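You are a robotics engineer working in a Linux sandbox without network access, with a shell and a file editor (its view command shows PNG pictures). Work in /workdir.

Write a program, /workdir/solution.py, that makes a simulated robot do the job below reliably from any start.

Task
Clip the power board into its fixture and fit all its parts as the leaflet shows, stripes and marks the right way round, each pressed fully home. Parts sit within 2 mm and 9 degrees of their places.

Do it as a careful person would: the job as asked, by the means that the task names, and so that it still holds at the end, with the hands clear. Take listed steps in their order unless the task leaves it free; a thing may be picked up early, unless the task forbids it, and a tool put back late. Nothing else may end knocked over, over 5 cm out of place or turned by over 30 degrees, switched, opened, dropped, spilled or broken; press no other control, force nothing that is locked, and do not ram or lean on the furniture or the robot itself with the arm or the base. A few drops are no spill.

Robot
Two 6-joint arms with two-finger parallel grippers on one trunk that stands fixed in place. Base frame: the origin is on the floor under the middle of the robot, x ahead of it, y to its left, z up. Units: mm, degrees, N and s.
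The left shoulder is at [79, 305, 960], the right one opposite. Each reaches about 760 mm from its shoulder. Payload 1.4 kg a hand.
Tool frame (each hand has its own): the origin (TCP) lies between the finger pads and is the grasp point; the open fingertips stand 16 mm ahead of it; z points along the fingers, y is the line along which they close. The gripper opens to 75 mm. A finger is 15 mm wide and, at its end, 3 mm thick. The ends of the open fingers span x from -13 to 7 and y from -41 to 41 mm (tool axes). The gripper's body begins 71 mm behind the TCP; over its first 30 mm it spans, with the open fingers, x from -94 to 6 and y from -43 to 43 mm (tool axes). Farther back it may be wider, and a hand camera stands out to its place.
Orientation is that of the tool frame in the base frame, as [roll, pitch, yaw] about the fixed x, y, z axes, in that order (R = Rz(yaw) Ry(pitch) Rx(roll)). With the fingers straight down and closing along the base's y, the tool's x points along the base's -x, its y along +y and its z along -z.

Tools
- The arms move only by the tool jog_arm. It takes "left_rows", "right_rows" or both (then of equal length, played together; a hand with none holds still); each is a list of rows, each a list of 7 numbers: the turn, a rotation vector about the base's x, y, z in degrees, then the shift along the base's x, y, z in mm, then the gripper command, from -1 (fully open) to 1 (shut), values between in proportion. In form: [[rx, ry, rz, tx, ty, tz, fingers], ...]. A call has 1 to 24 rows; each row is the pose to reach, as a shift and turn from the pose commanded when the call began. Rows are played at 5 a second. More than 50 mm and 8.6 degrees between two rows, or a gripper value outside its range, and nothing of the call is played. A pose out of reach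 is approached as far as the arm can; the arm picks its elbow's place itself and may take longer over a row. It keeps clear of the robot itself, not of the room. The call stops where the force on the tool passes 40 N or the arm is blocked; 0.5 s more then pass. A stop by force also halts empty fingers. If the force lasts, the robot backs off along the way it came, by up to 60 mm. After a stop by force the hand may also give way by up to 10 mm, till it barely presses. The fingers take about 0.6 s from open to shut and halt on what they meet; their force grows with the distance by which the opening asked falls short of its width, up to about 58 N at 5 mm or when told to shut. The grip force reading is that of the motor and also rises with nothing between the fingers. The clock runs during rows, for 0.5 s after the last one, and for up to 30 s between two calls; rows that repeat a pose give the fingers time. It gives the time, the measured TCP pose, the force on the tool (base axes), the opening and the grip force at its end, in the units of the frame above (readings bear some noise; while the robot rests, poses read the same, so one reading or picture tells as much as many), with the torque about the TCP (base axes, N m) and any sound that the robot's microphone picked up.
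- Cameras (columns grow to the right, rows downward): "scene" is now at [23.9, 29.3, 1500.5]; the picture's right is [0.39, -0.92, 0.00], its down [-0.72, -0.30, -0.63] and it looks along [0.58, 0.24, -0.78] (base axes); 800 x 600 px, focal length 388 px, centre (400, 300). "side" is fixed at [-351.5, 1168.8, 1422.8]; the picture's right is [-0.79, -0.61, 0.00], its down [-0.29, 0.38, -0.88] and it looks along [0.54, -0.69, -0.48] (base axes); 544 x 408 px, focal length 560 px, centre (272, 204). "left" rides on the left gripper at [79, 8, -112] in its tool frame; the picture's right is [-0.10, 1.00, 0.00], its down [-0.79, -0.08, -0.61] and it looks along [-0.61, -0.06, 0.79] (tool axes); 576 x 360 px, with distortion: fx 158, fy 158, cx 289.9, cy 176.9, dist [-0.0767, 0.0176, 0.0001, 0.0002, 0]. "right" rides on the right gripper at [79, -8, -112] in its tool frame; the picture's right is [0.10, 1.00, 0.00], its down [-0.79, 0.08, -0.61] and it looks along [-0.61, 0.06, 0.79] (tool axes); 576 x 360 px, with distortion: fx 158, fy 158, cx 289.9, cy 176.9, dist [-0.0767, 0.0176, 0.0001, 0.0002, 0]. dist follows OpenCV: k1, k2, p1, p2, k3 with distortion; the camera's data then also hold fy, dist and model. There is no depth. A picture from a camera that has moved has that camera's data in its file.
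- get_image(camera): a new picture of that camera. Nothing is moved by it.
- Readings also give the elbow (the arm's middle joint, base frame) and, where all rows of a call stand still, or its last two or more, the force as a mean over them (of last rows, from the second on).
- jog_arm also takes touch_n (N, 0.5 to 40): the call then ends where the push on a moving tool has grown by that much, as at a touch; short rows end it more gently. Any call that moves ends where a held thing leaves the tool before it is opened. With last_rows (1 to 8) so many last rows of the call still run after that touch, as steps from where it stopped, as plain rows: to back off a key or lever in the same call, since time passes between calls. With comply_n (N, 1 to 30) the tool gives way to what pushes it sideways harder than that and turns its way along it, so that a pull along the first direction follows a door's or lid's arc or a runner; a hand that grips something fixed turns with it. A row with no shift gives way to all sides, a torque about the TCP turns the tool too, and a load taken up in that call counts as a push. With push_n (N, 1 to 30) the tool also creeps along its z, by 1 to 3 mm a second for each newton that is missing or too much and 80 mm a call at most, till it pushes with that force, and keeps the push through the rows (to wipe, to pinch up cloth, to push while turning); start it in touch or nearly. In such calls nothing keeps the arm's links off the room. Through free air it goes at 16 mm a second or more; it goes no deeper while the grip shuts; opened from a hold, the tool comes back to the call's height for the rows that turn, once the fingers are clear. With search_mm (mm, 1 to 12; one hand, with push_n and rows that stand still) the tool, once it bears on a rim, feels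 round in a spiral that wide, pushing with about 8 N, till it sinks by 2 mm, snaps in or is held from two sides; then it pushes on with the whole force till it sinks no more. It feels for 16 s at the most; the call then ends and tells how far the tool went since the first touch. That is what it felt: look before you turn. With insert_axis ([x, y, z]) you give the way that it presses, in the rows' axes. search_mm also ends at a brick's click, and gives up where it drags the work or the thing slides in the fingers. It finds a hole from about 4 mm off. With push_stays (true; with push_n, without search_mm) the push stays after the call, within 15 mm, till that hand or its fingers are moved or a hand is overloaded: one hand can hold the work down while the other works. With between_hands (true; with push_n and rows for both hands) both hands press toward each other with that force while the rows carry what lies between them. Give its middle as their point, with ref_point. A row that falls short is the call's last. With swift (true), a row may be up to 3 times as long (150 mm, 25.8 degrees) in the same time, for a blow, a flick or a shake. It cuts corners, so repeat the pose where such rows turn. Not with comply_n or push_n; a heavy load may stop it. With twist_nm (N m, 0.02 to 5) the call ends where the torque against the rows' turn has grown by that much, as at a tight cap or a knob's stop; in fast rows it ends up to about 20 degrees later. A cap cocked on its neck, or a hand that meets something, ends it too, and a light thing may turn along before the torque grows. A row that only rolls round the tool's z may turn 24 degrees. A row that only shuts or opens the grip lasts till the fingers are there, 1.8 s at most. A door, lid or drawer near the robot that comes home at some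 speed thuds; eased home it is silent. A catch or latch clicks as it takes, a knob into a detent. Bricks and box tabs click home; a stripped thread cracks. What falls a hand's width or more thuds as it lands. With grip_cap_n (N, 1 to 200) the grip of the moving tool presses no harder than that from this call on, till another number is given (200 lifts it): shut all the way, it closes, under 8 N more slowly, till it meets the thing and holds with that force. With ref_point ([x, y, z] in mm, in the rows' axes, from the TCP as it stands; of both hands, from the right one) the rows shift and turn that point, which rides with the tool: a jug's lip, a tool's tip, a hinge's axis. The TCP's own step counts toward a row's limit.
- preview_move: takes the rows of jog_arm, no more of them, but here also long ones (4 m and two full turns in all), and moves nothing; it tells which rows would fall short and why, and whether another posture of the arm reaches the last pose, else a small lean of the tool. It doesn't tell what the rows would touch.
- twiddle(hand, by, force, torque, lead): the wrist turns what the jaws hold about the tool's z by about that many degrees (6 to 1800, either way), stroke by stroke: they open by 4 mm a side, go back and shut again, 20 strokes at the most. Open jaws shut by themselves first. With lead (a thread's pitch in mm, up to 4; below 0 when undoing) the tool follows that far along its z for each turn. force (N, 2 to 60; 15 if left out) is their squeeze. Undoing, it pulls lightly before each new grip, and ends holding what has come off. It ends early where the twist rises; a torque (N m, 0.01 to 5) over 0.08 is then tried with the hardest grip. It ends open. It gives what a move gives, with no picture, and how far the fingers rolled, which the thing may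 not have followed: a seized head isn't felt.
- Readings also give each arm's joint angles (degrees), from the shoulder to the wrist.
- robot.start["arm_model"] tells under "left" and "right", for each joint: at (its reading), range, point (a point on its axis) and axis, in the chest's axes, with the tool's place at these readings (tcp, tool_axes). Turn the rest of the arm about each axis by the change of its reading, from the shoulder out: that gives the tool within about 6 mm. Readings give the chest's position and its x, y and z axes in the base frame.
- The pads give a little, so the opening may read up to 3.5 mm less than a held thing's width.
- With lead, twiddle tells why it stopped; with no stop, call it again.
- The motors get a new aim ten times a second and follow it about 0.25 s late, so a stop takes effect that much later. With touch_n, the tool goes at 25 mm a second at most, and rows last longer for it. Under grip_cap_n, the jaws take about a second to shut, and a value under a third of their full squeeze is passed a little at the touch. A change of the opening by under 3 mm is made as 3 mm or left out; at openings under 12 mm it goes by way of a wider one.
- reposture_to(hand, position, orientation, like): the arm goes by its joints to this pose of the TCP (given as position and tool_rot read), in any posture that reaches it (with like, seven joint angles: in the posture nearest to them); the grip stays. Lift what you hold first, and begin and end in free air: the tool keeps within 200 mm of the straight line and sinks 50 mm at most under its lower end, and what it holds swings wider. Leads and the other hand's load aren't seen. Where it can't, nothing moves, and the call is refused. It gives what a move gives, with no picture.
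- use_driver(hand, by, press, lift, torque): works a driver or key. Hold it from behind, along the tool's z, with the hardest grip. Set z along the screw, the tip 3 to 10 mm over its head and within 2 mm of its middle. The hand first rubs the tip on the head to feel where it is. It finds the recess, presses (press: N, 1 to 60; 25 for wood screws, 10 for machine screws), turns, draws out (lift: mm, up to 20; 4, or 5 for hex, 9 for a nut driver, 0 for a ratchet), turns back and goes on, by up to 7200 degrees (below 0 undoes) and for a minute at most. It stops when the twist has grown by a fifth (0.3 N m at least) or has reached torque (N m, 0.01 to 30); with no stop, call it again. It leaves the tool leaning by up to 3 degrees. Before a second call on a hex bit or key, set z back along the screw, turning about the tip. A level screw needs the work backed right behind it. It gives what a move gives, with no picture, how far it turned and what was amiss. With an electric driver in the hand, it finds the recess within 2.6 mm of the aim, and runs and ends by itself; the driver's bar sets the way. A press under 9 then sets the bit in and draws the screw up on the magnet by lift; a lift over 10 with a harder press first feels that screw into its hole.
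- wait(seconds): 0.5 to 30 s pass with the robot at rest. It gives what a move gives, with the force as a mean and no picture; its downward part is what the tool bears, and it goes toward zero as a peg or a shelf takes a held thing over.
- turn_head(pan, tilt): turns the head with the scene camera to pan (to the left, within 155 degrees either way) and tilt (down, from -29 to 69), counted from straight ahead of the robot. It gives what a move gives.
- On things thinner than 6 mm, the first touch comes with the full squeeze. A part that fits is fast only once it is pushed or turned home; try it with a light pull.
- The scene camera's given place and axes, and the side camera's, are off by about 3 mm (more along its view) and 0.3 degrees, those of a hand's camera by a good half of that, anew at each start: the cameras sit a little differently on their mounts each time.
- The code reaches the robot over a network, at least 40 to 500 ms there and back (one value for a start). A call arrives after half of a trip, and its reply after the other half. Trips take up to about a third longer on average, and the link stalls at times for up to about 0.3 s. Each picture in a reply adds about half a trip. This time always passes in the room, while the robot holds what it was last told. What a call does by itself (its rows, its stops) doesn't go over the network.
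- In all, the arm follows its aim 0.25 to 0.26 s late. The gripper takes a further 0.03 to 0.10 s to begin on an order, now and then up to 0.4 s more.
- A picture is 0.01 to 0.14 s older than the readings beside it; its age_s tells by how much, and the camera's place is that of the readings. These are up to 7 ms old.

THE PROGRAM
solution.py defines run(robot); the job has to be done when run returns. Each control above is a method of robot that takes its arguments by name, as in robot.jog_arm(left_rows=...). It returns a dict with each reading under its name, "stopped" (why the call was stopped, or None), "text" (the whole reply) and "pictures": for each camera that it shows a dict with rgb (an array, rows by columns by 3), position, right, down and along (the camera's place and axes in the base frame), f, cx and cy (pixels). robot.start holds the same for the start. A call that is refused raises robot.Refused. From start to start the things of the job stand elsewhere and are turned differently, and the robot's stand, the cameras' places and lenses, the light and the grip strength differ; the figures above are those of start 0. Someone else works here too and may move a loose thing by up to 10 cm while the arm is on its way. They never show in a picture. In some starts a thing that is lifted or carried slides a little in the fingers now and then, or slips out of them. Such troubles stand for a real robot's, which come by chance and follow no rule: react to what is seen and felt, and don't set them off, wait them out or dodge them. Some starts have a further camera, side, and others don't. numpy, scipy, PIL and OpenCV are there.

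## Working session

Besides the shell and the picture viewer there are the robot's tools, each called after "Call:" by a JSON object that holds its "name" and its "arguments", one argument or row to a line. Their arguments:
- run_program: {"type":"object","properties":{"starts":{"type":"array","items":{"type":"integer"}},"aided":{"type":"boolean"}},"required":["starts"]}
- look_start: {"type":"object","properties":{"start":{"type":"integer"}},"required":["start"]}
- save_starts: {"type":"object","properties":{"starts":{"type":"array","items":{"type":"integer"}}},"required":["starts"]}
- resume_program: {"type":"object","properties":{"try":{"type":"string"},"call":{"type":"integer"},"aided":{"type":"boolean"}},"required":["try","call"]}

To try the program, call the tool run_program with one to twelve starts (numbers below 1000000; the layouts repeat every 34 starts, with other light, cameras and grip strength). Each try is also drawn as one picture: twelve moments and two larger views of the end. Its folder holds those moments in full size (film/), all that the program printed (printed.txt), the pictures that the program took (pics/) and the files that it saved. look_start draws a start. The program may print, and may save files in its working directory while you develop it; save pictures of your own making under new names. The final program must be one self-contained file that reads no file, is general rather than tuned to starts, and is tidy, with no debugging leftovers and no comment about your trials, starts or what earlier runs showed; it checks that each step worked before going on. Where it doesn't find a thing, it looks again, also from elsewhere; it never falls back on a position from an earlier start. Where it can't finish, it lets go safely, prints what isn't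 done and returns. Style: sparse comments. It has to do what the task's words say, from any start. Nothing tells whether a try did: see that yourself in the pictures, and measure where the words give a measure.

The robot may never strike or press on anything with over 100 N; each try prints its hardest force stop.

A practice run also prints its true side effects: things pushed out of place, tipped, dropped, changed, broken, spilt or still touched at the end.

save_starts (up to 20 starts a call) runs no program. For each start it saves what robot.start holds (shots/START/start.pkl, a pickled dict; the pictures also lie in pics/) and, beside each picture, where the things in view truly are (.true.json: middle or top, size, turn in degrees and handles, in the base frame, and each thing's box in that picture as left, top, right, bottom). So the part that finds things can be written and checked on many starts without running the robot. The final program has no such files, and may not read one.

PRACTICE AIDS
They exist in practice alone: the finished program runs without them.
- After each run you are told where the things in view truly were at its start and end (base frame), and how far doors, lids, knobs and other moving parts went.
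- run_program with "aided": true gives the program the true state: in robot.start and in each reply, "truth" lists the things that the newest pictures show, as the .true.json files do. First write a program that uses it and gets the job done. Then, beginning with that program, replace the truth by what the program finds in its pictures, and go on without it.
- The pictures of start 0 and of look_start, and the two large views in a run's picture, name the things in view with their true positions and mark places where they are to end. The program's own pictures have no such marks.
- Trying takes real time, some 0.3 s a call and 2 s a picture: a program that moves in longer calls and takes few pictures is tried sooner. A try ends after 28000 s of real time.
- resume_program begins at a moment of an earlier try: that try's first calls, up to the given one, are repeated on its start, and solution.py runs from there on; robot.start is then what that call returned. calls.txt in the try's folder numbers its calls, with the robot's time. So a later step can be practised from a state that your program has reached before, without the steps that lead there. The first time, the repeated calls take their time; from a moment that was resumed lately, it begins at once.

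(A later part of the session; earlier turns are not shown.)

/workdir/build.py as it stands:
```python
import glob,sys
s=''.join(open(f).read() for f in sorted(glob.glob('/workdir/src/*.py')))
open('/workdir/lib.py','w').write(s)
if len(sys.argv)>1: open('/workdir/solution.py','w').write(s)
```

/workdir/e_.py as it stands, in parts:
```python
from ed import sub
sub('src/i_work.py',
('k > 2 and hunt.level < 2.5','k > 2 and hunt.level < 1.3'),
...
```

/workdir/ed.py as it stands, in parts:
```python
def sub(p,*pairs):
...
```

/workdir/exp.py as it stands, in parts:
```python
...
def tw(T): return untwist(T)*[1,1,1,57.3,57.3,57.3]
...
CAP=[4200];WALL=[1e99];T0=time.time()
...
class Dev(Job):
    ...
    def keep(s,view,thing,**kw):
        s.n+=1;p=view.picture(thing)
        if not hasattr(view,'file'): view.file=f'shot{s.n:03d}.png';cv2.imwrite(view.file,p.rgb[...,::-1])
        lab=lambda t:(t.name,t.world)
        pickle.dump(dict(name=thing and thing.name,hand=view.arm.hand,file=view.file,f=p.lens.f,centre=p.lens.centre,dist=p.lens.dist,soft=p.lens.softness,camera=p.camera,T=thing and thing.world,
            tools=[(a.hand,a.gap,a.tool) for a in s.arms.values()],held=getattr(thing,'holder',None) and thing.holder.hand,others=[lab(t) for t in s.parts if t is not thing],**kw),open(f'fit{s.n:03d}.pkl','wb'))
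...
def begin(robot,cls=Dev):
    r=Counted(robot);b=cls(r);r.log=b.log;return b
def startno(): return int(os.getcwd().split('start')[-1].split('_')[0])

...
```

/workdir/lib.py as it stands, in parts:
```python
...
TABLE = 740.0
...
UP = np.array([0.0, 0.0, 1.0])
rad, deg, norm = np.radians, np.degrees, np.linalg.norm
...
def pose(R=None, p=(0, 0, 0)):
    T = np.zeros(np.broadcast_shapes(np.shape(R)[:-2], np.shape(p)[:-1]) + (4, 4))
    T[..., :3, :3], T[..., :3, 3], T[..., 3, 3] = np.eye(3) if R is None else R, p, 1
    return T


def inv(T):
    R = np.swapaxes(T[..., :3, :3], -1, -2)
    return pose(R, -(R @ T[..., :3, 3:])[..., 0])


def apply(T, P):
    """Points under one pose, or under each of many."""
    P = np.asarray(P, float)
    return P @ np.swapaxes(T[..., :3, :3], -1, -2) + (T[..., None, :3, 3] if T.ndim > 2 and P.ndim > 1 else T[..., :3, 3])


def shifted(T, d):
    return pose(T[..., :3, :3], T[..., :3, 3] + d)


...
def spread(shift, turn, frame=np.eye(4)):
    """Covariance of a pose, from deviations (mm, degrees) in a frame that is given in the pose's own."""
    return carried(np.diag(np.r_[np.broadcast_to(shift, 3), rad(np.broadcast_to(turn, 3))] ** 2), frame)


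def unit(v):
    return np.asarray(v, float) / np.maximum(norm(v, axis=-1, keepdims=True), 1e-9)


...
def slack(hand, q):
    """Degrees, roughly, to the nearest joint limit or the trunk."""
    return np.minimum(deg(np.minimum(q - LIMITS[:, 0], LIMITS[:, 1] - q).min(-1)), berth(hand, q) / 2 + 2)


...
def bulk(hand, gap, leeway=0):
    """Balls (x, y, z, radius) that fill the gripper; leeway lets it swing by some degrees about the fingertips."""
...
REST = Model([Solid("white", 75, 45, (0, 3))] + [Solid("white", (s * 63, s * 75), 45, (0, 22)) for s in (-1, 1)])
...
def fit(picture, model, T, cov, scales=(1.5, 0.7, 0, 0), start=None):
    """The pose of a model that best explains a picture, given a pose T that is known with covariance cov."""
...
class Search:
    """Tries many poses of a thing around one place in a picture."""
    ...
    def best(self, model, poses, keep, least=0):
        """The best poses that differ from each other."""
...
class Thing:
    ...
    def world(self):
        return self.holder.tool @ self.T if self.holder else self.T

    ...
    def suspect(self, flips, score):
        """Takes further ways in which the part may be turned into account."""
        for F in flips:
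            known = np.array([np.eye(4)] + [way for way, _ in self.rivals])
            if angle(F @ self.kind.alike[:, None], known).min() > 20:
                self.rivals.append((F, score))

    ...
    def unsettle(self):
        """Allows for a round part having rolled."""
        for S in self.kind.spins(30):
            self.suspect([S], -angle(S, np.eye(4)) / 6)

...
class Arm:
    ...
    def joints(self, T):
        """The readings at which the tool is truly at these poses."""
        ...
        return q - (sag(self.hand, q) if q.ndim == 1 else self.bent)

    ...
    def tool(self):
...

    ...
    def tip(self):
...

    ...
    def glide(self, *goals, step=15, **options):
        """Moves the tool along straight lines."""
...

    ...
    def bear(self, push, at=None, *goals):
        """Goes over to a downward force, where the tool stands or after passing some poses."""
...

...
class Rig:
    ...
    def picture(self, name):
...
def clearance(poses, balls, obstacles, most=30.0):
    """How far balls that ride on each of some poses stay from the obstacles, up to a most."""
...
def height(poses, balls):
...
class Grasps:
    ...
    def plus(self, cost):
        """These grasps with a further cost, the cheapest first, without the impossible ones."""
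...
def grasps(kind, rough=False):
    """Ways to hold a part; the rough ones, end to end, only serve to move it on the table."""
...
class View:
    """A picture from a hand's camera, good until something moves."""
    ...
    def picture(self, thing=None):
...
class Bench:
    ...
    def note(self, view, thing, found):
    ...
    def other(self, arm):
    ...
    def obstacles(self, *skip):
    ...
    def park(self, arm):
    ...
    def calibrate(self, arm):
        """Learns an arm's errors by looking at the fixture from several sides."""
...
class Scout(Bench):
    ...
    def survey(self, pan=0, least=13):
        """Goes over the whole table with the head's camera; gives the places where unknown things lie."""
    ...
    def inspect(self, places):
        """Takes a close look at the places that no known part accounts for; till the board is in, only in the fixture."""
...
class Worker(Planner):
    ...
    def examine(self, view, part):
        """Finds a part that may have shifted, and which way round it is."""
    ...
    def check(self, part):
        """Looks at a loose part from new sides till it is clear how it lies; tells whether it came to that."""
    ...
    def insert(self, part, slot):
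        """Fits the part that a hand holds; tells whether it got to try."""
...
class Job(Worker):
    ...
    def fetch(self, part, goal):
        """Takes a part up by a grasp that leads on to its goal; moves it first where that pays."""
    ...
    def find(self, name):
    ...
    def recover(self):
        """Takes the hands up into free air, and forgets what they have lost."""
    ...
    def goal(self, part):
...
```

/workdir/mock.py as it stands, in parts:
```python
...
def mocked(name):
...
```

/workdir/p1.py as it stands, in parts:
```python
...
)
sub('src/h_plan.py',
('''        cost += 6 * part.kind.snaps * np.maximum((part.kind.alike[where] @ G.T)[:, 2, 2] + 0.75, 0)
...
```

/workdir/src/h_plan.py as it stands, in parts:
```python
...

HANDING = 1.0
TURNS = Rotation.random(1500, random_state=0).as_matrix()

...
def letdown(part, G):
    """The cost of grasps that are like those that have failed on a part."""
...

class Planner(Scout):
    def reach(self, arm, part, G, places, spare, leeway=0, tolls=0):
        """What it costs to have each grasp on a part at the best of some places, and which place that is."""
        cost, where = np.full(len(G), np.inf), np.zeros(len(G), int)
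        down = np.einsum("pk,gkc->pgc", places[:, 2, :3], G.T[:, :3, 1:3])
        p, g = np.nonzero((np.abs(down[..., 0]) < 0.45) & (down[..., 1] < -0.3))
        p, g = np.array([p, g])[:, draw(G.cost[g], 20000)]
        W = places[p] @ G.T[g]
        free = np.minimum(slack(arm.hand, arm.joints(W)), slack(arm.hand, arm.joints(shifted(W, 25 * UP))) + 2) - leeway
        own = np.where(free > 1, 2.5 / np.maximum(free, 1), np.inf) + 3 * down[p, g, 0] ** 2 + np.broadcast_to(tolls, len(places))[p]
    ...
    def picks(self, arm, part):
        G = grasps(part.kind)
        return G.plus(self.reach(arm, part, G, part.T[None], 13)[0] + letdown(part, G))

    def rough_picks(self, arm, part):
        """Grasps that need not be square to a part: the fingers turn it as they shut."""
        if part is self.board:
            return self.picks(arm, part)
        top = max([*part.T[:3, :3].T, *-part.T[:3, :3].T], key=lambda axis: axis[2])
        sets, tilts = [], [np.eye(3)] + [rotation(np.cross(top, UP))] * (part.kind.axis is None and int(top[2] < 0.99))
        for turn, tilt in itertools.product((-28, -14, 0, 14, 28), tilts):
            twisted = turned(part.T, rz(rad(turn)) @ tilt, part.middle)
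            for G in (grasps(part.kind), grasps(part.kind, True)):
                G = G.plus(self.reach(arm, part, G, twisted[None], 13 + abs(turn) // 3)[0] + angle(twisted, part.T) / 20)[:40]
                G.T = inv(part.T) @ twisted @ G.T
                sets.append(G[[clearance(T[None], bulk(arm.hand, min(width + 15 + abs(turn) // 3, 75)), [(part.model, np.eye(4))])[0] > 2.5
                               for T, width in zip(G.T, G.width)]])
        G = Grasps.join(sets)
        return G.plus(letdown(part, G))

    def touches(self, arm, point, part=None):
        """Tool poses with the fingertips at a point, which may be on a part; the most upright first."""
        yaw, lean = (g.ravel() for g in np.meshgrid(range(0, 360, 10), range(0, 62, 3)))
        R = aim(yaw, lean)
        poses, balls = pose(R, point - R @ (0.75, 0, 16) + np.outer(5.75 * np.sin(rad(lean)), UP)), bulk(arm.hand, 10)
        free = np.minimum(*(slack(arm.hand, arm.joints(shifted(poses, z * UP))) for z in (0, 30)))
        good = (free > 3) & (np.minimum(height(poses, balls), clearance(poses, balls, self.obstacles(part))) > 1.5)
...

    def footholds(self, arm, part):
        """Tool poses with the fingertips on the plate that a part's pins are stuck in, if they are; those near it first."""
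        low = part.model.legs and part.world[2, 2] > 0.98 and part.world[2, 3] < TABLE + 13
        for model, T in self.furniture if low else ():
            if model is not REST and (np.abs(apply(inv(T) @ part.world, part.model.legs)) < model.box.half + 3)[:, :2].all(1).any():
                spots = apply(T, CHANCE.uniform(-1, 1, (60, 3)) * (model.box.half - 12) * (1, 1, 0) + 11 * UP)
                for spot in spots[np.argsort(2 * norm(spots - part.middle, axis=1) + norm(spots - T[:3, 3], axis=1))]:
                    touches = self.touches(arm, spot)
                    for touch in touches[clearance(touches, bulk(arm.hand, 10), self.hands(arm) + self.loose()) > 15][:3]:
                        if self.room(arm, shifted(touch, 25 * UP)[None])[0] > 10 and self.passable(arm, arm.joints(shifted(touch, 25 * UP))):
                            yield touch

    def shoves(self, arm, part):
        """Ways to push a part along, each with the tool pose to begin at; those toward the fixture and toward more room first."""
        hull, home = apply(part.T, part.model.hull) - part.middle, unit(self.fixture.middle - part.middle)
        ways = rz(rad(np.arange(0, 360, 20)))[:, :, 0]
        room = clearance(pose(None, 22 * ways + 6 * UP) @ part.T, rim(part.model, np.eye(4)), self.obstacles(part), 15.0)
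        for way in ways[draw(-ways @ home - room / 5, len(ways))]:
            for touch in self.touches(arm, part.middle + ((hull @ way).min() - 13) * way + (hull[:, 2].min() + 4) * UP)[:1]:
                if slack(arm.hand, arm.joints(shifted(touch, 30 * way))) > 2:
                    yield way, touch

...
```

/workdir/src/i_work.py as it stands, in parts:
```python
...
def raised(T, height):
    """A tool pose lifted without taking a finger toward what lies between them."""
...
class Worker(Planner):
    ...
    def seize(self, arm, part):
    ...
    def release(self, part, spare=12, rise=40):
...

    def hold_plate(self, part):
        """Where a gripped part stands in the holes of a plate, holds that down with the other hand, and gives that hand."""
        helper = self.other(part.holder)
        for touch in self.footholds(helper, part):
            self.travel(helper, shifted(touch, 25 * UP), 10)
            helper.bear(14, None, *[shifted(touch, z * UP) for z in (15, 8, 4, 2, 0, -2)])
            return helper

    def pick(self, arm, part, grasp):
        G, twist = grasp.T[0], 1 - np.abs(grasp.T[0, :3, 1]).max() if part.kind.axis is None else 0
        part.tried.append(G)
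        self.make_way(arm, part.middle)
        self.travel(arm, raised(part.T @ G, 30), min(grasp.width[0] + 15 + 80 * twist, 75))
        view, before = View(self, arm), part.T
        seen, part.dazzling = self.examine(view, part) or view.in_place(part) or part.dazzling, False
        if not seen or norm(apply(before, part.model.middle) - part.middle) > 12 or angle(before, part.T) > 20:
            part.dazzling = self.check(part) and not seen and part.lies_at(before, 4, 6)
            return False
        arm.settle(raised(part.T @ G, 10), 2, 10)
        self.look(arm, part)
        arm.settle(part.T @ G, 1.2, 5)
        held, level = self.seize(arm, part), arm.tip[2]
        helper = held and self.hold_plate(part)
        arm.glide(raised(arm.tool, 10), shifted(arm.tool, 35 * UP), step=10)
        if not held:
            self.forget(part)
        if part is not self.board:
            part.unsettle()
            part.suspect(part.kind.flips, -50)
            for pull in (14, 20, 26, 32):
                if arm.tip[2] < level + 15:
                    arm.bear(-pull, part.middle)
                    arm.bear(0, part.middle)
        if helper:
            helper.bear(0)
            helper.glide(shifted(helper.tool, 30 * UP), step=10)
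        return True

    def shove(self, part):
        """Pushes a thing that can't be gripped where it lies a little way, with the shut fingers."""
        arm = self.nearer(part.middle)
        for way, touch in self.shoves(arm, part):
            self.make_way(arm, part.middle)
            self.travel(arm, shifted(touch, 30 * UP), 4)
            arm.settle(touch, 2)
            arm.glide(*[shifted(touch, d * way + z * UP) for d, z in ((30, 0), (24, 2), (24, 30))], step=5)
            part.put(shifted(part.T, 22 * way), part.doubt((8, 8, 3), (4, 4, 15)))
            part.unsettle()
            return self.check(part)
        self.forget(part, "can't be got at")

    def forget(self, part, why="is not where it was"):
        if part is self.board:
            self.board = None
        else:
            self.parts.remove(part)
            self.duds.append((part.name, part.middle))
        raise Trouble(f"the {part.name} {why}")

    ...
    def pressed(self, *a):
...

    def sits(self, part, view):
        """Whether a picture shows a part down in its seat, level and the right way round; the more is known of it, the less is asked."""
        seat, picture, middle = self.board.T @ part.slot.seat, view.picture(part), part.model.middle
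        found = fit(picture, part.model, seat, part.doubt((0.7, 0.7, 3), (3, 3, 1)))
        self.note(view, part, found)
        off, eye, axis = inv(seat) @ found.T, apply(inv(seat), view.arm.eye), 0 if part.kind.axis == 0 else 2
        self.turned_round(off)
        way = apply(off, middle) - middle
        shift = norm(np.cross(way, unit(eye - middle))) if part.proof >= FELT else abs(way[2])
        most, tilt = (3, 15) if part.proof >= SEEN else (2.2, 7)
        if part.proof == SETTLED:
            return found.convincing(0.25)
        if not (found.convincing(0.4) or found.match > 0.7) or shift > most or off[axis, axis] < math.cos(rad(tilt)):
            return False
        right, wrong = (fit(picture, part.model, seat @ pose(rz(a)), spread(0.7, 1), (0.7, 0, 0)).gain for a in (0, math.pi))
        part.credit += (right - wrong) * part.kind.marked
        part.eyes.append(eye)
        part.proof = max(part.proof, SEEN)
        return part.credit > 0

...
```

```bash
cd /workdir && cat > e18a.py <<'E'
from ed import sub
sub('src/h_plan.py',
('HANDING = 1.0\n','HANDING, TIPPING, PUSH = 1.0, 50, 15\n'),
('''class Planner(Scout):
''','''def foot(part, tools, side):
    """The way toward one of the fingers on an upright part, and the edge of its foot on that side."""
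    way, base = unit(side * tools[..., :3, 1] * (1, 1, 0)), part.world[:3, 3]
    return way, base + way * (way @ (apply(part.world, part.model.hull) - base).T).max(-1, keepdims=True)


def tipped(tools, way, edge, turn):
    R = Rotation.from_rotvec(rad(turn) * np.cross(UP, way)).as_matrix()
    return pose(R, edge) @ pose(None, -edge) @ tools


class Planner(Scout):
'''),
('''        G = grasps(part.kind)
        return G.plus(self.reach(arm, part, G, part.T[None], 13)[0] + letdown(part, G))
''','''        G = grasps(part.kind)
        G = G.plus(self.reach(arm, part, G, part.T[None], 13)[0] + letdown(part, G))
        if len(G) and self.anchorage(part):
            return G.plus((TIPPING - np.maximum(*(self.leverage(arm, part, G, side) for side in (1, -1)))) / 10)
        return G

    def anchorage(self, part):
        """The plate that a part's pins are stuck in, if they are."""
        low = part.model.legs and part.world[2, 2] > 0.98 and part.world[2, 3] < TABLE + 13
        for model, T in self.furniture if low else ():
            if model is not REST and (np.abs(apply(inv(T) @ part.world, part.model.legs)) < model.box.half + 5)[:, :2].all(1).any():
                return model, T

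    def leverage(self, arm, part, G, side):
        """How far each grasp can tip an upright part toward a finger, without tipping what it is stuck in."""
        tools, plate, turns = part.world @ G.T, self.anchorage(part), np.zeros(len(G))
        (way, edge), balls = foot(part, tools, side), bulk(arm.hand, G.width.min())
        able = np.ones(len(G), bool) if plate is None else (np.abs(apply(inv(plate[1]), edge + 8 * way)) < plate[0].box.half)[:, :2].all(1)
        for turn in range(10, TIPPING + 1, 10):
            T = tipped(tools, way, edge, turn)
            able &= np.minimum(*(slack(arm.hand, arm.joints(shifted(T, z * UP))) for z in (0, 35))) > 3
            able &= np.minimum(height(T, balls), clearance(T, balls, self.obstacles(part), 8.0)) > -2
            turns[able] = turn
        return turns
'''),
('''        if part is self.board:
            return self.picks(arm, part)
''','''        if part is self.board or self.anchorage(part):
            return self.picks(arm, part)
'''),
(('    def footholds(','    def shoves('),''))
sub('src/i_work.py',
(('    def hold_plate(','    def pick('),'''    def lift(self, part):
        """Takes a gripped part up, pulling harder while it holds on; tells whether it came free."""
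        arm, level = part.holder, part.holder.tip[2] + 15
        arm.glide(raised(arm.tool, 10), shifted(arm.tool, 35 * UP), step=10)
        for pull in (14, 20, 26, 32):
            if arm.tip[2] < level:
                arm.bear(-pull, part.middle)
                arm.bear(0, part.middle)
        return arm.tip[2] > level - 5

    def prise(self, part):
        """Levers a part's pins out by tipping it over its foot, which holds down what they are stuck in."""
        arm, start = part.holder, part.holder.tool
        turn, side = max((self.leverage(arm, part, part.grasp, side)[0], side) for side in (1, -1))
        way, edge = foot(part, start, side)
        self.pressed(arm, (turn, side))
        for turns in [(0,), *np.linspace(0, turn, 13)[1:].reshape(3, 4)]:
            arm.bear(PUSH, edge, *[tipped(start, way, edge, a) for a in turns])
        arm.bear(0, edge)

    def extract(self, part):
        arm, plate = part.holder, self.anchorage(part)
        if plate or not self.lift(part):
            self.prise(part)
            if not self.lift(part):
                self.release(part)
                self.forget(part, "is stuck")
        part.unsettle()
        part.suspect(part.kind.flips, -50)

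'''),
(('        held, level = self.seize(arm, part), arm.tip[2]','    def shove('),'''        held = self.seize(arm, part)
        if held and part is not self.board:
            self.extract(part)
        else:
            arm.glide(raised(arm.tool, 10), shifted(arm.tool, 35 * UP), step=10)
        if not held:
            self.forget(part)
        return True

'''),
('''    def sits(self, part, view):
''','''    def strayed(self, part, picture, gain):
        """Whether a fitted part shows as well beside its seat as in it; then that is where it is taken to be."""
        part.T, middle = self.board.T @ part.slot.seat, part.model.middle
        for _, T in Search(picture, part.middle, norm(part.model.box.half), 16).best(part.model, [part.T], 1):
            rival = fit(picture, part.model, T, spread((1, 1, 0.5), (1, 1, 2), pose(None, middle)))
            if norm((apply(rival.T, middle) - part.middle)[:2]) > 3 and rival.gain > gain - 5:
                part.T = rival.T
                return True
        return False

    def sits(self, part, view):
'''),
('''        self.note(view, part, found)
        off, eye, axis''','''        self.note(view, part, found)
        if not part.kind.snaps and self.strayed(part, picture, found.gain):
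            return False
        off, eye, axis'''))
E
python e18a.py && python build.py && cat t120.py mock.py && grep -n "Search" t12[2-5].py
```

```text
from mock import *
for st,name in (('050_start160/state208','header'),('050_start160/state208','transformer'),('050_start160/state208','three-way terminal'),('050_start157/state394','small capacitor')):
    b=mocked(st);b.log=lambda *a:0
    p=b.find(name);p.T[2,3]=749;print('##',name,[apply(inv(T),p.T[:3,3]).round() for m,T in b.furniture[:2]])
    for arm in b.arms.values():
        h=b.other(arm);G=b.rough_picks(arm,p);t0=time.time()
        m,T=min(b.furniture[:2],key=lambda f:f[0].distance(apply(inv(f[1]),p.middle)))
        spots=apply(T,CHANCE.uniform(-1,1,(80,3))*(m.box.half-10)*(1,1,0)+11*UP);spots=spots[np.argsort(norm(spots-p.middle,axis=1))]
        ts=[b.touches(h,s) for s in spots];H=np.concatenate([t[CHANCE.permutation(len(t))[:6]] for t in ts]);d=norm(apply(H,TIP)-p.middle,axis=1)
        print(arm.hand,'picks',len(G),'touches',len(H),'nearest',d.min(initial=999).round(),round(time.time()-t0,1))
        if not len(G) or not len(H): continue
        qh=h.joints(H)
        for k in draw(G.cost,6):
            W=p.T@G.T[k];c=clearance(H,bulk(h.hand,10),[(gripper(arm.hand,int(G.width[k])),W)]);a=apart(h.hand,qh,arm.joints(W))
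            print('  ',G.cost[k].round(1),G.width[k],W[:3,2],'near ok',[d[(c>x)&(a>x)].min(initial=999).round() for x in (4,10,15)],'hands only',d[c>15].min(initial=999).round())
from vz2 import *
class Mock:
    Refused=KeyError
    def __init__(s,b):
        s.start={'t':0};s.T={h:a.order for h,a in b.arms.items()};s.gap={h:a.gap for h,a in b.arms.items()};s.t=0;s.b=b;s.width=None
        s.pics=pickle.load(open('/workdir/shots/0/start.pkl','rb'))['pictures']
    def reply(s):
        r=dict(t=s.t,text='',stopped=None)
        for h,T in s.T.items():
            r.update({h+'_position':T[:3,3],h+'_tool_rot':Rotation.from_matrix(T[:3,:3]).as_euler('xyz',degrees=True),h+'_force':[0,0,0],h+'_finger_gap':s.gap[h],h+'_joint angles':[0]*7})
        return r
    def jog_arm(s,**k):
        for h,a in s.b.arms.items():
            if h+'_rows' in k:
                json.dumps(k);r=k[h+'_rows'][-1];s.t+=len(k[h+'_rows'])/5+.8
                q=inverse(h,pose(rotation(rad(r[:3]))@a.order[:3,:3],a.order[:3,3]+r[3:6]))
                s.T[h]=forward(h,q-np.clip(a.lead,-a.friction,a.friction)-a.droop-a.strain/STIFFNESS);s.gap[h]=37.5*(1-r[6]) or s.width or 0
        return s.reply()
    def reposture_to(s,**k): return s.reply()
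    def turn_head(s,**k): return s.reply()
    def preview_move(s,**k): json.dumps(k);print('preview');return s.reply()
    def get_image(s,camera): return dict(s.reply(),pictures=s.pics)
def mocked(name):
    b=offline(name);m=Mock(b);b.rig.robot=Counted(m);b.rig.reply=m.reply();b.note=lambda *a:0;b.mark=print
    for p in b.parts: p.credit=0
    os.makedirs('/tmp/mock',exist_ok=True);os.chdir('/tmp/mock')
    def seize(arm,part): m.width=squared(part.kind,inv(arm.tool)@part.world)[1];return Job.seize(b,arm,part)
    b.seize=seize;b.examine=lambda *a:True;b.unmoved=lambda *a:True;View.observe=lambda *a:True;View.glance=lambda s,t:t.world
    for p in b.parts+[b.board]: p.rivals=[]
    return b
t123.py:19:        f=Search(P,apply(seat,m.middle),norm(m.box.half),16).best(m,[seat],1)
```

```bash
cd /workdir && cat > t126.py <<'E'
from mock import *
for st,name in (('050_start160/state208','header'),('050_start160/state208','transformer'),('050_start160/state208','three-way terminal'),('050_start157/state394','small capacitor')):
    b=mocked(st);b.log=lambda *a:print('   ',*a);b.pressed=lambda a,p:print('   tip',p)
    p=b.find(name);print('##',name,p.T[:3,3],p.T[2,2],bool(b.anchorage(p)));p.T[2,3]=749;t0=time.time()
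    b.fetch(p,b.goal(p));print('  cpu',round(time.time()-t0,1),p.holder.tool[:3,2])
E
python t126.py 2>&1 | tail -40
```

```text
## header [ 486.2 -245.8  752.4] 0.9983596945180953 True
    plan header 1.1564429703734986 right (np.int64(24), array([  5.9,   0. ,  24.2, 174. ,   0. , -46.3]))
   tip (np.float64(50.0), 1)
  cpu 1.4 [ 0.8 -0.3 -0.6]
## transformer [ 627.5 -374.2  750.6] 0.9995238694405228 True
    plan transformer inf None None
   tip (np.float64(50.0), 1)
    plan transformer 0.40275787499133087 left (np.int64(42), array([   0. ,   -3.1,   30.8, -103.4,  103.4,   38.8]))
  cpu 8.5 [ 0.  -0.7 -0.8]
## three-way terminal [354.9 195.9 752.4] 0.9998509817063681 True
    plan three-way terminal 1.9527791222336472 left (np.int64(14), array([ -3.5,   0. ,  26.1, 175.1,  -0. ,  41.6]))
   tip (np.float64(50.0), -1)
  cpu 3.8 [ 0.5  0.6 -0.6]
## small capacitor [ 598.3 -166.2  752.1] 0.9997657435477436 True
    plan small capacitor inf None None
   tip (np.float64(50.0), -1)
    plan small capacitor 0.9326803345335635 left (np.int64(16), array([  2.8,   0.7,  24.7, 174.8,  20.5, -26.7]))
  cpu 9.7 [ 0.  -0.5 -0.9]
```

```bash
cd /workdir && sed -i 's/part.world\[2, 3\] < TABLE + 13/part.world[2, 3] < TABLE + 18/' src/h_plan.py && python build.py && cat > solution.py <<'E'
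import sys; sys.path.insert(0,'/workdir')
from exp import *
import lib
V={24:(20,15),58:(30,15),92:(40,15),126:(50,15),160:(40,7),194:(40,22),228:(60,12),21:(20,15),55:(30,15),89:(40,15),123:(50,15),157:(40,7)}
def run(robot):
    b=begin(robot);lib.TIPPING,lib.PUSH=V[startno()];CAP[0]=420
    b.survey()
    for arm in b.arms.values():
        if startno()%34==24 or arm.hand=='right': b.park(b.other(arm));b.calibrate(arm)
    b.mounted=True
    def plates(v): return [(np.round(t['centre']).astype(int).tolist(),round(t['tilt']),round(t['yaw'])) for t in v.true if 'plate' in t['name'] and norm((t['centre']-pl[1][:3,3])[:2])<80]
    for place in ((354,193,750),(471,-248,750),(607,-380,750)) if startno()%34==24 else ((605,-161,750),):
      try:
        b.inspect([np.array(place,float)]);p=b.parts[-1];b.check(p);pl=b.anchorage(p);first=plates(View.last)
        arm,G=min(((a,b.picks(a,p)) for a in b.arms.values() if a.calibrated),key=lambda o:o[1].cost.min(initial=np.inf))
        if not b.pick(arm,p,G[:1]): print('no pick');continue
        v=View(b,arm);w=p.T;b.examine(v,p);b.keep(v,None,plate=(pl[0].solids,pl[1]),true=v.true)
        f=fit(v.picture(),*pl,spread((6,6,1),(.5,.5,3)),(4,2.5,1.5,.7,0))
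        print(p.name[:6],G.width[0],first,'->',plates(v),'fit',round(f.match,2),int(f.gain),'slid',tw(inv(w)@p.T).round())
        b.release(p);b.parts.remove(p)
      except Trouble as e: print('trouble',e);b.recover()
      except SystemExit: return
E
```

```text
(no output)
```

Call:
{"name": "run_program", "arguments": {
  "starts": [24,58,92,126,160,194,228,21,55,89,123,157],
  "aided": true
}}

```text
start 24: the program crashed; ended at 223 s after 89 calls; force stops 0; side effects: none; picture: runs/051_start24/film.png
truly, at the start (base frame, mm): power board middle [548.0, 269.0, 766.0], turned -100.0 degrees; signal header middle [471.0, -248.0, 754.0], turned -145.0 degrees; small capacitor middle [684.0, -143.0, 748.0], turned -175.0 degrees; small capacitor middle [639.0, -121.0, 748.0], turned 177.0 degrees; board relay middle [365.0, -41.0, 753.0], turned 137.0 degrees; board relay middle [523.0, -32.0, 754.0], turned -55.0 degrees; ring choke middle [343.0, 410.0, 756.0], turned -163.0 degrees; transformer middle [607.0, -380.0, 762.0], turned 135.0 degrees; three-way terminal middle [354.0, 193.0, 756.0], turned 105.0 degrees; four-way terminal middle [377.0, -130.0, 747.0], turned 148.0 degrees; large capacitor middle [417.0, 559.0, 752.0], turned -113.0 degrees; large capacitor middle [509.0, 34.0, 754.0], turned -176.0 degrees; finned regulator middle [385.0, -334.0, 751.0], turned 52.0 degrees; cartridge fuse middle [356.0, 58.0, 745.0], turned 33.0 degrees; narrow kitting plate middle [354.0, 232.0, 744.0], turned -93.0 degrees; front left swing clip middle [469.0, 145.0, 759.0], turned to 0.0 degrees (shut 0.0, open 90.0)
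truly, at the end (base frame, mm): power board middle [548.0, 269.0, 766.0], turned -100.0 degrees; signal header middle [488.0, -197.0, 760.0], turned 91.0 degrees; small capacitor middle [684.0, -143.0, 748.0], turned -175.0 degrees; small capacitor middle [639.0, -121.0, 748.0], turned 177.0 degrees; board relay middle [365.0, -41.0, 753.0], turned 137.0 degrees; board relay middle [523.0, -32.0, 754.0], turned -55.0 degrees; ring choke middle [343.0, 410.0, 756.0], turned -163.0 degrees; transformer middle [585.0, -351.0, 765.0], turned 136.0 degrees; three-way terminal middle [355.0, 189.0, 756.0], turned 106.0 degrees; four-way terminal middle [377.0, -130.0, 747.0], turned 148.0 degrees; large capacitor middle [417.0, 559.0, 752.0], turned -113.0 degrees; large capacitor middle [509.0, 34.0, 754.0], turned -176.0 degrees; finned regulator middle [385.0, -334.0, 751.0], turned 52.0 degrees; cartridge fuse middle [356.0, 58.0, 745.0], turned 33.0 degrees; narrow kitting plate middle [355.0, 228.0, 744.0], turned -92.0 degrees; front left swing clip middle [469.0, 145.0, 759.0], turned to 0.0 degrees (shut 0.0, open 90.0)
truly, parts that move: front left swing clip turns from 0 (shut) to 90 (open) degrees: 0 at the start, 0 to 0 on the way, 0 at the end; front right swing clip turns from 0 (shut) to 90 (open) degrees: 0 at the start, 0 to 0 on the way, 0 at the end; back right swing clip turns from 0 (shut) to 90 (open) degrees: 0 at the start, 0 to 0 on the way, 0 at the end; back left swing clip turns from 0 (shut) to 90 (open) degrees: 0 at the start, 0 to 0 on the way, 0 at the end
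three- 14 [([354, 232, 744], 0, -93)] -> [([353, 228, 781], 13, -93)] fit 0.71 442 slid [ 0.  0. -1.  1. -1.  0.]
header 24 [([531, -270, 749], 0, -85)] -> [([522, -269, 751], 1, -85)] fit 0.72 1011 slid [-2. -0.  2. -0.  2. -0.]
Traceback (most recent call last):
  File "solution.py", line 14, in run
    b.inspect([np.array(place,float)]);p=b.parts[-1];b.check(p);pl=b.anchorage(p);first=plates(View.last)
                                                                                        ~~~~~~^^^^^^^^^^^
  File "solution.py", line 11, in plates
    def plates(v): return [(np.round(t['centre']).astype(int).tolist(),round(t['tilt']),round(t['yaw'])) for t in v.true if 'plate' in t['name'] and norm((t['centre']-pl[1][:3,3])[:2])<80]
                                                                                                                                                                       ~~^^^
TypeError: 'NoneType' object is not subscriptable

start 58: the program crashed; ended at 183 s after 84 calls; force stops 0; side effects: none; picture: runs/051_start58/film.png
truly, at the start (base frame, mm): power board middle [548.0, 269.0, 766.0], turned -100.0 degrees; signal header middle [471.0, -248.0, 754.0], turned -145.0 degrees; small capacitor middle [684.0, -143.0, 748.0], turned -175.0 degrees; small capacitor middle [639.0, -121.0, 748.0], turned 177.0 degrees; board relay middle [365.0, -41.0, 753.0], turned 137.0 degrees; board relay middle [523.0, -32.0, 754.0], turned -55.0 degrees; ring choke middle [343.0, 410.0, 756.0], turned -163.0 degrees; transformer middle [607.0, -380.0, 762.0], turned 135.0 degrees; three-way terminal middle [354.0, 193.0, 756.0], turned 105.0 degrees; four-way terminal middle [377.0, -130.0, 747.0], turned 148.0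 degrees; large capacitor middle [417.0, 559.0, 752.0], turned -113.0 degrees; large capacitor middle [509.0, 34.0, 754.0], turned -176.0 degrees; finned regulator middle [385.0, -334.0, 751.0], turned 52.0 degrees; cartridge fuse middle [356.0, 58.0, 745.0], turned 33.0 degrees; narrow kitting plate middle [354.0, 232.0, 744.0], turned -93.0 degrees; front left swing clip middle [469.0, 145.0, 759.0], turned to 0.0 degrees (shut 0.0, open 90.0)
truly, at the end (base frame, mm): power board middle [548.0, 269.0, 766.0], turned -100.0 degrees; signal header middle [499.0, -223.0, 759.0], turned 86.0 degrees; small capacitor middle [684.0, -143.0, 748.0], turned -175.0 degrees; small capacitor middle [639.0, -121.0, 748.0], turned 177.0 degrees; board relay middle [365.0, -41.0, 753.0], turned 137.0 degrees; board relay middle [523.0, -32.0, 754.0], turned -55.0 degrees; ring choke middle [343.0, 410.0, 756.0], turned -163.0 degrees; transformer middle [589.0, -389.0, 765.0], turned 130.0 degrees; three-way terminal middle [349.0, 190.0, 758.0], turned 99.0 degrees; four-way terminal middle [377.0, -130.0, 747.0], turned 148.0 degrees; large capacitor middle [417.0, 559.0, 752.0], turned -113.0 degrees; large capacitor middle [509.0, 34.0, 754.0], turned -176.0 degrees; finned regulator middle [385.0, -334.0, 751.0], turned 52.0 degrees; cartridge fuse middle [356.0, 58.0, 745.0], turned 33.0 degrees; narrow kitting plate middle [353.0, 229.0, 744.0], turned -98.0 degrees; front left swing clip middle [469.0, 145.0, 759.0], turned to 0.0 degrees (shut 0.0, open 90.0)
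truly, parts that move: front left swing clip turns from 0 (shut) to 90 (open) degrees: 0 at the start, 0 to 0 on the way, 0 at the end; back left swing clip turns from 0 (shut) to 90 (open) degrees: 0 at the start, 0 to 0 on the way, 0 at the end; front right swing clip turns from 0 (shut) to 90 (open) degrees: 0 at the start, 0 to 0 on the way, 0 at the end; back right swing clip turns from 0 (shut) to 90 (open) degrees: 0 at the start, 0 to 0 on the way, 0 at the end
three- 14 [([354, 232, 744], 0, -93)] -> [([354, 230, 785], 25, -93)] fit 0.58 399 slid [-1.  0. -0.  1.  4. -0.]
header 24 [([531, -270, 749], 0, -85)] -> [([530, -271, 750], 1, -88)] fit 0.77 989 slid [-1. -0.  1. -0. -4. -0.]
Traceback (most recent call last):
  File "solution.py", line 14, in run
    b.inspect([np.array(place,float)]);p=b.parts[-1];b.check(p);pl=b.anchorage(p);first=plates(View.last)
                                                                                        ~~~~~~^^^^^^^^^^^
  File "solution.py", line 11, in plates
    def plates(v): return [(np.round(t['centre']).astype(int).tolist(),round(t['tilt']),round(t['yaw'])) for t in v.true if 'plate' in t['name'] and norm((t['centre']-pl[1][:3,3])[:2])<80]
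                                                                                                                                                                       ~~^^^
TypeError: 'NoneType' object is not subscriptable

start 92: the program crashed; ended at 173 s after 82 calls; force stops 0; side effects: pb pad2 does not stay where it was left; picture: runs/051_start92/film.png
truly, at the start (base frame, mm): power board middle [548.0, 269.0, 766.0], turned -100.0 degrees; signal header middle [471.0, -248.0, 754.0], turned -145.0 degrees; small capacitor middle [684.0, -143.0, 748.0], turned -175.0 degrees; small capacitor middle [639.0, -121.0, 748.0], turned 177.0 degrees; board relay middle [365.0, -41.0, 753.0], turned 137.0 degrees; board relay middle [523.0, -32.0, 754.0], turned -55.0 degrees; ring choke middle [343.0, 410.0, 756.0], turned -163.0 degrees; transformer middle [607.0, -380.0, 762.0], turned 135.0 degrees; three-way terminal middle [354.0, 193.0, 756.0], turned 105.0 degrees; four-way terminal middle [377.0, -130.0, 747.0], turned 148.0 degrees; large capacitor middle [417.0, 559.0, 752.0], turned -113.0 degrees; large capacitor middle [509.0, 34.0, 754.0], turned -176.0 degrees; finned regulator middle [385.0, -334.0, 751.0], turned 52.0 degrees; cartridge fuse middle [356.0, 58.0, 745.0], turned 33.0 degrees; front right swing clip middle [500.0, -71.0, 759.0], turned to 0.0 degrees (shut 0.0, open 90.0); narrow kitting plate middle [354.0, 232.0, 744.0], turned -93.0 degrees
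truly, at the end (base frame, mm): power board middle [548.0, 269.0, 766.0], turned -100.0 degrees; signal header middle [522.0, -292.0, 759.0], turned 80.0 degrees; small capacitor middle [684.0, -143.0, 748.0], turned -175.0 degrees; small capacitor middle [639.0, -121.0, 748.0], turned 177.0 degrees; board relay middle [365.0, -41.0, 753.0], turned 137.0 degrees; board relay middle [523.0, -32.0, 754.0], turned -55.0 degrees; ring choke middle [343.0, 410.0, 756.0], turned -163.0 degrees; transformer middle [584.0, -458.0, 765.0], turned 124.0 degrees; three-way terminal middle [357.0, 173.0, 757.0], turned 106.0 degrees; four-way terminal middle [377.0, -130.0, 747.0], turned 148.0 degrees; large capacitor middle [417.0, 559.0, 752.0], turned -113.0 degrees; large capacitor middle [509.0, 34.0, 754.0], turned -176.0 degrees; finned regulator middle [385.0, -334.0, 751.0], turned 52.0 degrees; cartridge fuse middle [356.0, 58.0, 745.0], turned 33.0 degrees; narrow kitting plate middle [357.0, 211.0, 744.0], turned -92.0 degrees; wide kitting plate middle [537.0, -331.0, 754.0], turned -100.0 degrees
truly, parts that move: front right swing clip turns from 0 (shut) to 90 (open) degrees: 0 at the start, 0 to 0 on the way, 0 at the end; back right swing clip turns from 0 (shut) to 90 (open) degrees: 0 at the start, 0 to 0 on the way, 0 at the end; front left swing clip turns from 0 (shut) to 90 (open) degrees: 0 at the start, 0 to 0 on the way, 0 at the end; back left swing clip turns from 0 (shut) to 90 (open) degrees: 0 at the start, 0 to 0 on the way, 0 at the end
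trouble the left hand lost its hold
header 24 [([531, -270, 749], 0, -85)] -> [([529, -272, 750], 1, -88)] fit 0.77 1550 slid [ 2. -0. -0. -1. -6. -1.]
Traceback (most recent call last):
  File "solution.py", line 14, in run
    b.inspect([np.array(place,float)]);p=b.parts[-1];b.check(p);pl=b.anchorage(p);first=plates(View.last)
                                         ~~~~~~~^^^^
IndexError: list index out of range

start 126: the program crashed; ended at 175 s after 83 calls; force stops 0; side effects: none; picture: runs/051_start126/film.png
truly, at the start (base frame, mm): power board middle [548.0, 269.0, 766.0], turned -100.0 degrees; signal header middle [471.0, -248.0, 754.0], turned -145.0 degrees; small capacitor middle [684.0, -143.0, 748.0], turned -175.0 degrees; small capacitor middle [639.0, -121.0, 748.0], turned 177.0 degrees; board relay middle [365.0, -41.0, 753.0], turned 137.0 degrees; board relay middle [523.0, -32.0, 754.0], turned -55.0 degrees; ring choke middle [343.0, 410.0, 756.0], turned -163.0 degrees; transformer middle [607.0, -380.0, 762.0], turned 135.0 degrees; three-way terminal middle [354.0, 193.0, 756.0], turned 105.0 degrees; four-way terminal middle [377.0, -130.0, 747.0], turned 148.0 degrees; large capacitor middle [417.0, 559.0, 752.0], turned -113.0 degrees; large capacitor middle [509.0, 34.0, 754.0], turned -176.0 degrees; finned regulator middle [385.0, -334.0, 751.0], turned 52.0 degrees; cartridge fuse middle [356.0, 58.0, 745.0], turned 33.0 degrees; narrow kitting plate middle [354.0, 232.0, 744.0], turned -93.0 degrees; front left swing clip middle [469.0, 145.0, 759.0], turned to 0.0 degrees (shut 0.0, open 90.0)
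truly, at the end (base frame, mm): power board middle [548.0, 269.0, 766.0], turned -100.0 degrees; signal header middle [469.0, -223.0, 759.0], turned -154.0 degrees; small capacitor middle [684.0, -143.0, 748.0], turned -175.0 degrees; small capacitor middle [639.0, -121.0, 748.0], turned 177.0 degrees; board relay middle [365.0, -41.0, 753.0], turned 137.0 degrees; board relay middle [523.0, -32.0, 754.0], turned -55.0 degrees; ring choke middle [343.0, 410.0, 756.0], turned -163.0 degrees; transformer middle [583.0, -379.0, 765.0], turned 131.0 degrees; three-way terminal middle [355.0, 189.0, 758.0], turned 94.0 degrees; four-way terminal middle [377.0, -130.0, 747.0], turned 148.0 degrees; large capacitor middle [417.0, 559.0, 752.0], turned -113.0 degrees; large capacitor middle [509.0, 34.0, 754.0], turned -176.0 degrees; finned regulator middle [385.0, -334.0, 751.0], turned 52.0 degrees; cartridge fuse middle [356.0, 58.0, 745.0], turned 33.0 degrees; narrow kitting plate middle [363.0, 228.0, 744.0], turned -104.0 degrees; front left swing clip middle [469.0, 145.0, 759.0], turned to 0.0 degrees (shut 0.0, open 90.0)
truly, parts that move: front left swing clip turns from 0 (shut) to 90 (open) degrees: 0 at the start, 0 to 0 on the way, 0 at the end; back left swing clip turns from 0 (shut) to 90 (open) degrees: 0 at the start, 0 to 0 on the way, 0 at the end; front right swing clip turns from 0 (shut) to 90 (open) degrees: 0 at the start, 0 to 0 on the way, 0 at the end; back right swing clip turns from 0 (shut) to 90 (open) degrees: 0 at the start, 0 to 0 on the way, 0 at the end
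three- 14 [([354, 232, 744], 0, -93)] -> [([364, 228, 794], 42, -98)] fit 0.39 -587 slid [ 0.  0. -1.  1.  4.  1.]
trouble the right hand lost its hold
Traceback (most recent call last):
  File "solution.py", line 14, in run
    b.inspect([np.array(place,float)]);p=b.parts[-1];b.check(p);pl=b.anchorage(p);first=plates(View.last)
                                                                                        ~~~~~~^^^^^^^^^^^
  File "solution.py", line 11, in plates
    def plates(v): return [(np.round(t['centre']).astype(int).tolist(),round(t['tilt']),round(t['yaw'])) for t in v.true if 'plate' in t['name'] and norm((t['centre']-pl[1][:3,3])[:2])<80]
                                                                                                                                                                       ~~^^^
TypeError: 'NoneType' object is not subscriptable

start 160: the program crashed; ended at 209 s after 90 calls; force stops 0; side effects: none; picture: runs/051_start160/film.png
truly, at the start (base frame, mm): power board middle [548.0, 269.0, 766.0], turned -100.0 degrees; signal header middle [471.0, -248.0, 754.0], turned -145.0 degrees; small capacitor middle [684.0, -143.0, 748.0], turned -175.0 degrees; small capacitor middle [639.0, -121.0, 748.0], turned 177.0 degrees; board relay middle [365.0, -41.0, 753.0], turned 137.0 degrees; board relay middle [523.0, -32.0, 754.0], turned -55.0 degrees; ring choke middle [343.0, 410.0, 756.0], turned -163.0 degrees; transformer middle [607.0, -380.0, 762.0], turned 135.0 degrees; three-way terminal middle [354.0, 193.0, 756.0], turned 105.0 degrees; four-way terminal middle [377.0, -130.0, 747.0], turned 148.0 degrees; large capacitor middle [417.0, 559.0, 752.0], turned -113.0 degrees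; large capacitor middle [509.0, 34.0, 754.0], turned -176.0 degrees; finned regulator middle [385.0, -334.0, 751.0], turned 52.0 degrees; cartridge fuse middle [356.0, 58.0, 745.0], turned 33.0 degrees; narrow kitting plate middle [354.0, 232.0, 744.0], turned -93.0 degrees; front left swing clip middle [469.0, 145.0, 759.0], turned to 0.0 degrees (shut 0.0, open 90.0)
truly, at the end (base frame, mm): power board middle [548.0, 269.0, 766.0], turned -100.0 degrees; signal header middle [491.0, -199.0, 760.0], turned 88.0 degrees; small capacitor middle [684.0, -143.0, 748.0], turned -175.0 degrees; small capacitor middle [639.0, -121.0, 748.0], turned 177.0 degrees; board relay middle [365.0, -41.0, 753.0], turned 137.0 degrees; board relay middle [523.0, -32.0, 754.0], turned -55.0 degrees; ring choke middle [343.0, 410.0, 756.0], turned -163.0 degrees; transformer middle [578.0, -358.0, 765.0], turned 132.0 degrees; three-way terminal middle [349.0, 191.0, 756.0], turned 102.0 degrees; four-way terminal middle [377.0, -130.0, 747.0], turned 148.0 degrees; large capacitor middle [417.0, 559.0, 752.0], turned -113.0 degrees; large capacitor middle [509.0, 34.0, 754.0], turned -176.0 degrees; finned regulator middle [385.0, -334.0, 751.0], turned 52.0 degrees; cartridge fuse middle [356.0, 58.0, 745.0], turned 33.0 degrees; narrow kitting plate middle [352.0, 230.0, 744.0], turned -96.0 degrees; front left swing clip middle [469.0, 145.0, 759.0], turned to 0.0 degrees (shut 0.0, open 90.0)
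truly, parts that move: front left swing clip turns from 0 (shut) to 90 (open) degrees: 0 at the start, 0 to 0 on the way, 0 at the end; back left swing clip turns from 0 (shut) to 90 (open) degrees: 0 at the start, 0 to 0 on the way, 0 at the end; front right swing clip turns from 0 (shut) to 90 (open) degrees: 0 at the start, 0 to 0 on the way, 0 at the end; back right swing clip turns from 0 (shut) to 90 (open) degrees: 0 at the start, 0 to 0 on the way, 0 at the end
trouble the left hand lost its hold
header 24 [([531, -270, 749], 0, -85)] -> [([524, -262, 750], 1, -86)] fit 0.75 961 slid [-2. -0.  1. -0. -1. -0.]
Traceback (most recent call last):
  File "solution.py", line 14, in run
    b.inspect([np.array(place,float)]);p=b.parts[-1];b.check(p);pl=b.anchorage(p);first=plates(View.last)
                                                                                        ~~~~~~^^^^^^^^^^^
  File "solution.py", line 11, in plates
    def plates(v): return [(np.round(t['centre']).astype(int).tolist(),round(t['tilt']),round(t['yaw'])) for t in v.true if 'plate' in t['name'] and norm((t['centre']-pl[1][:3,3])[:2])<80]
                                                                                                                                                                       ~~^^^
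TypeError: 'NoneType' object is not subscriptable

start 194: the program ran to its end; ended at 193 s after 84 calls; force stops 0; side effects: none; picture: runs/051_start194/film.png
truly, at the start (base frame, mm): power board middle [548.0, 269.0, 766.0], turned -100.0 degrees; signal header middle [471.0, -248.0, 754.0], turned -145.0 degrees; small capacitor middle [684.0, -143.0, 748.0], turned -175.0 degrees; small capacitor middle [639.0, -121.0, 748.0], turned 177.0 degrees; board relay middle [365.0, -41.0, 753.0], turned 137.0 degrees; board relay middle [523.0, -32.0, 754.0], turned -55.0 degrees; ring choke middle [343.0, 410.0, 756.0], turned -163.0 degrees; transformer middle [607.0, -380.0, 762.0], turned 135.0 degrees; three-way terminal middle [354.0, 193.0, 756.0], turned 105.0 degrees; four-way terminal middle [377.0, -130.0, 747.0], turned 148.0 degrees; large capacitor middle [417.0, 559.0, 752.0], turned -113.0 degrees; large capacitor middle [509.0, 34.0, 754.0], turned -176.0 degrees; finned regulator middle [385.0, -334.0, 751.0], turned 52.0 degrees; cartridge fuse middle [356.0, 58.0, 745.0], turned 33.0 degrees; front right swing clip middle [500.0, -71.0, 759.0], turned to 0.0 degrees (shut 0.0, open 90.0); narrow kitting plate middle [354.0, 232.0, 744.0], turned -93.0 degrees
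truly, at the end (base frame, mm): power board middle [548.0, 269.0, 766.0], turned -100.0 degrees; signal header middle [493.0, -211.0, 760.0], turned 86.0 degrees; small capacitor middle [684.0, -143.0, 748.0], turned -175.0 degrees; small capacitor middle [639.0, -121.0, 748.0], turned 177.0 degrees; board relay middle [365.0, -41.0, 753.0], turned 137.0 degrees; board relay middle [523.0, -32.0, 754.0], turned -55.0 degrees; ring choke middle [343.0, 410.0, 756.0], turned -163.0 degrees; transformer middle [579.0, -367.0, 765.0], turned 131.0 degrees; three-way terminal middle [366.0, 189.0, 756.0], turned 100.0 degrees; four-way terminal middle [377.0, -130.0, 747.0], turned 148.0 degrees; large capacitor middle [417.0, 559.0, 752.0], turned -113.0 degrees; large capacitor middle [509.0, 34.0, 754.0], turned -176.0 degrees; finned regulator middle [385.0, -334.0, 751.0], turned 52.0 degrees; cartridge fuse middle [356.0, 58.0, 745.0], turned 33.0 degrees; narrow kitting plate middle [369.0, 228.0, 744.0], turned -97.0 degrees; front left swing clip middle [469.0, 145.0, 759.0], turned to 0.0 degrees (shut 0.0, open 90.0)
truly, parts that move: front right swing clip turns from 0 (shut) to 90 (open) degrees: 0 at the start, 0 to 0 on the way, 0 at the end; back right swing clip turns from 0 (shut) to 90 (open) degrees: 0 at the start, 0 to 0 on the way, 0 at the end; front left swing clip turns from 0 (shut) to 90 (open) degrees: 0 at the start, 0 to 0 on the way, 0 at the end; back left swing clip turns from 0 (shut) to 90 (open) degrees: 0 at the start, 0 to 0 on the way, 0 at the end
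three- 14 [([354, 232, 744], 0, -93)] -> [([363, 230, 780], 33, -99)] fit 0.01 -1082 slid [-0.  0. -2.  2.  5.  0.]
header 24 [([531, -270, 749], 0, -85)] -> [([528, -270, 750], 1, -88)] fit 0.79 1039 slid [ 2. -0. -2. -1. -5. -0.]
trouble the transformer is not where it was

start 228: the program crashed; ended at 176 s after 81 calls; force stops 0; side effects: none; picture: runs/051_start228/film.png
truly, at the start (base frame, mm): power board middle [548.0, 269.0, 766.0], turned -100.0 degrees; signal header middle [471.0, -248.0, 754.0], turned -145.0 degrees; small capacitor middle [684.0, -143.0, 748.0], turned -175.0 degrees; small capacitor middle [639.0, -121.0, 748.0], turned 177.0 degrees; board relay middle [365.0, -41.0, 753.0], turned 137.0 degrees; board relay middle [523.0, -32.0, 754.0], turned -55.0 degrees; ring choke middle [343.0, 410.0, 756.0], turned -163.0 degrees; transformer middle [607.0, -380.0, 762.0], turned 135.0 degrees; three-way terminal middle [354.0, 193.0, 756.0], turned 105.0 degrees; four-way terminal middle [377.0, -129.0, 747.0], turned 148.0 degrees; large capacitor middle [417.0, 559.0, 752.0], turned -113.0 degrees; large capacitor middle [508.0, 34.0, 754.0], turned -176.0 degrees; finned regulator middle [385.0, -334.0, 751.0], turned 52.0 degrees; cartridge fuse middle [356.0, 58.0, 745.0], turned 33.0 degrees; front right swing clip middle [500.0, -71.0, 759.0], turned to 0.0 degrees (shut 0.0, open 90.0); narrow kitting plate middle [354.0, 232.0, 744.0], turned -93.0 degrees
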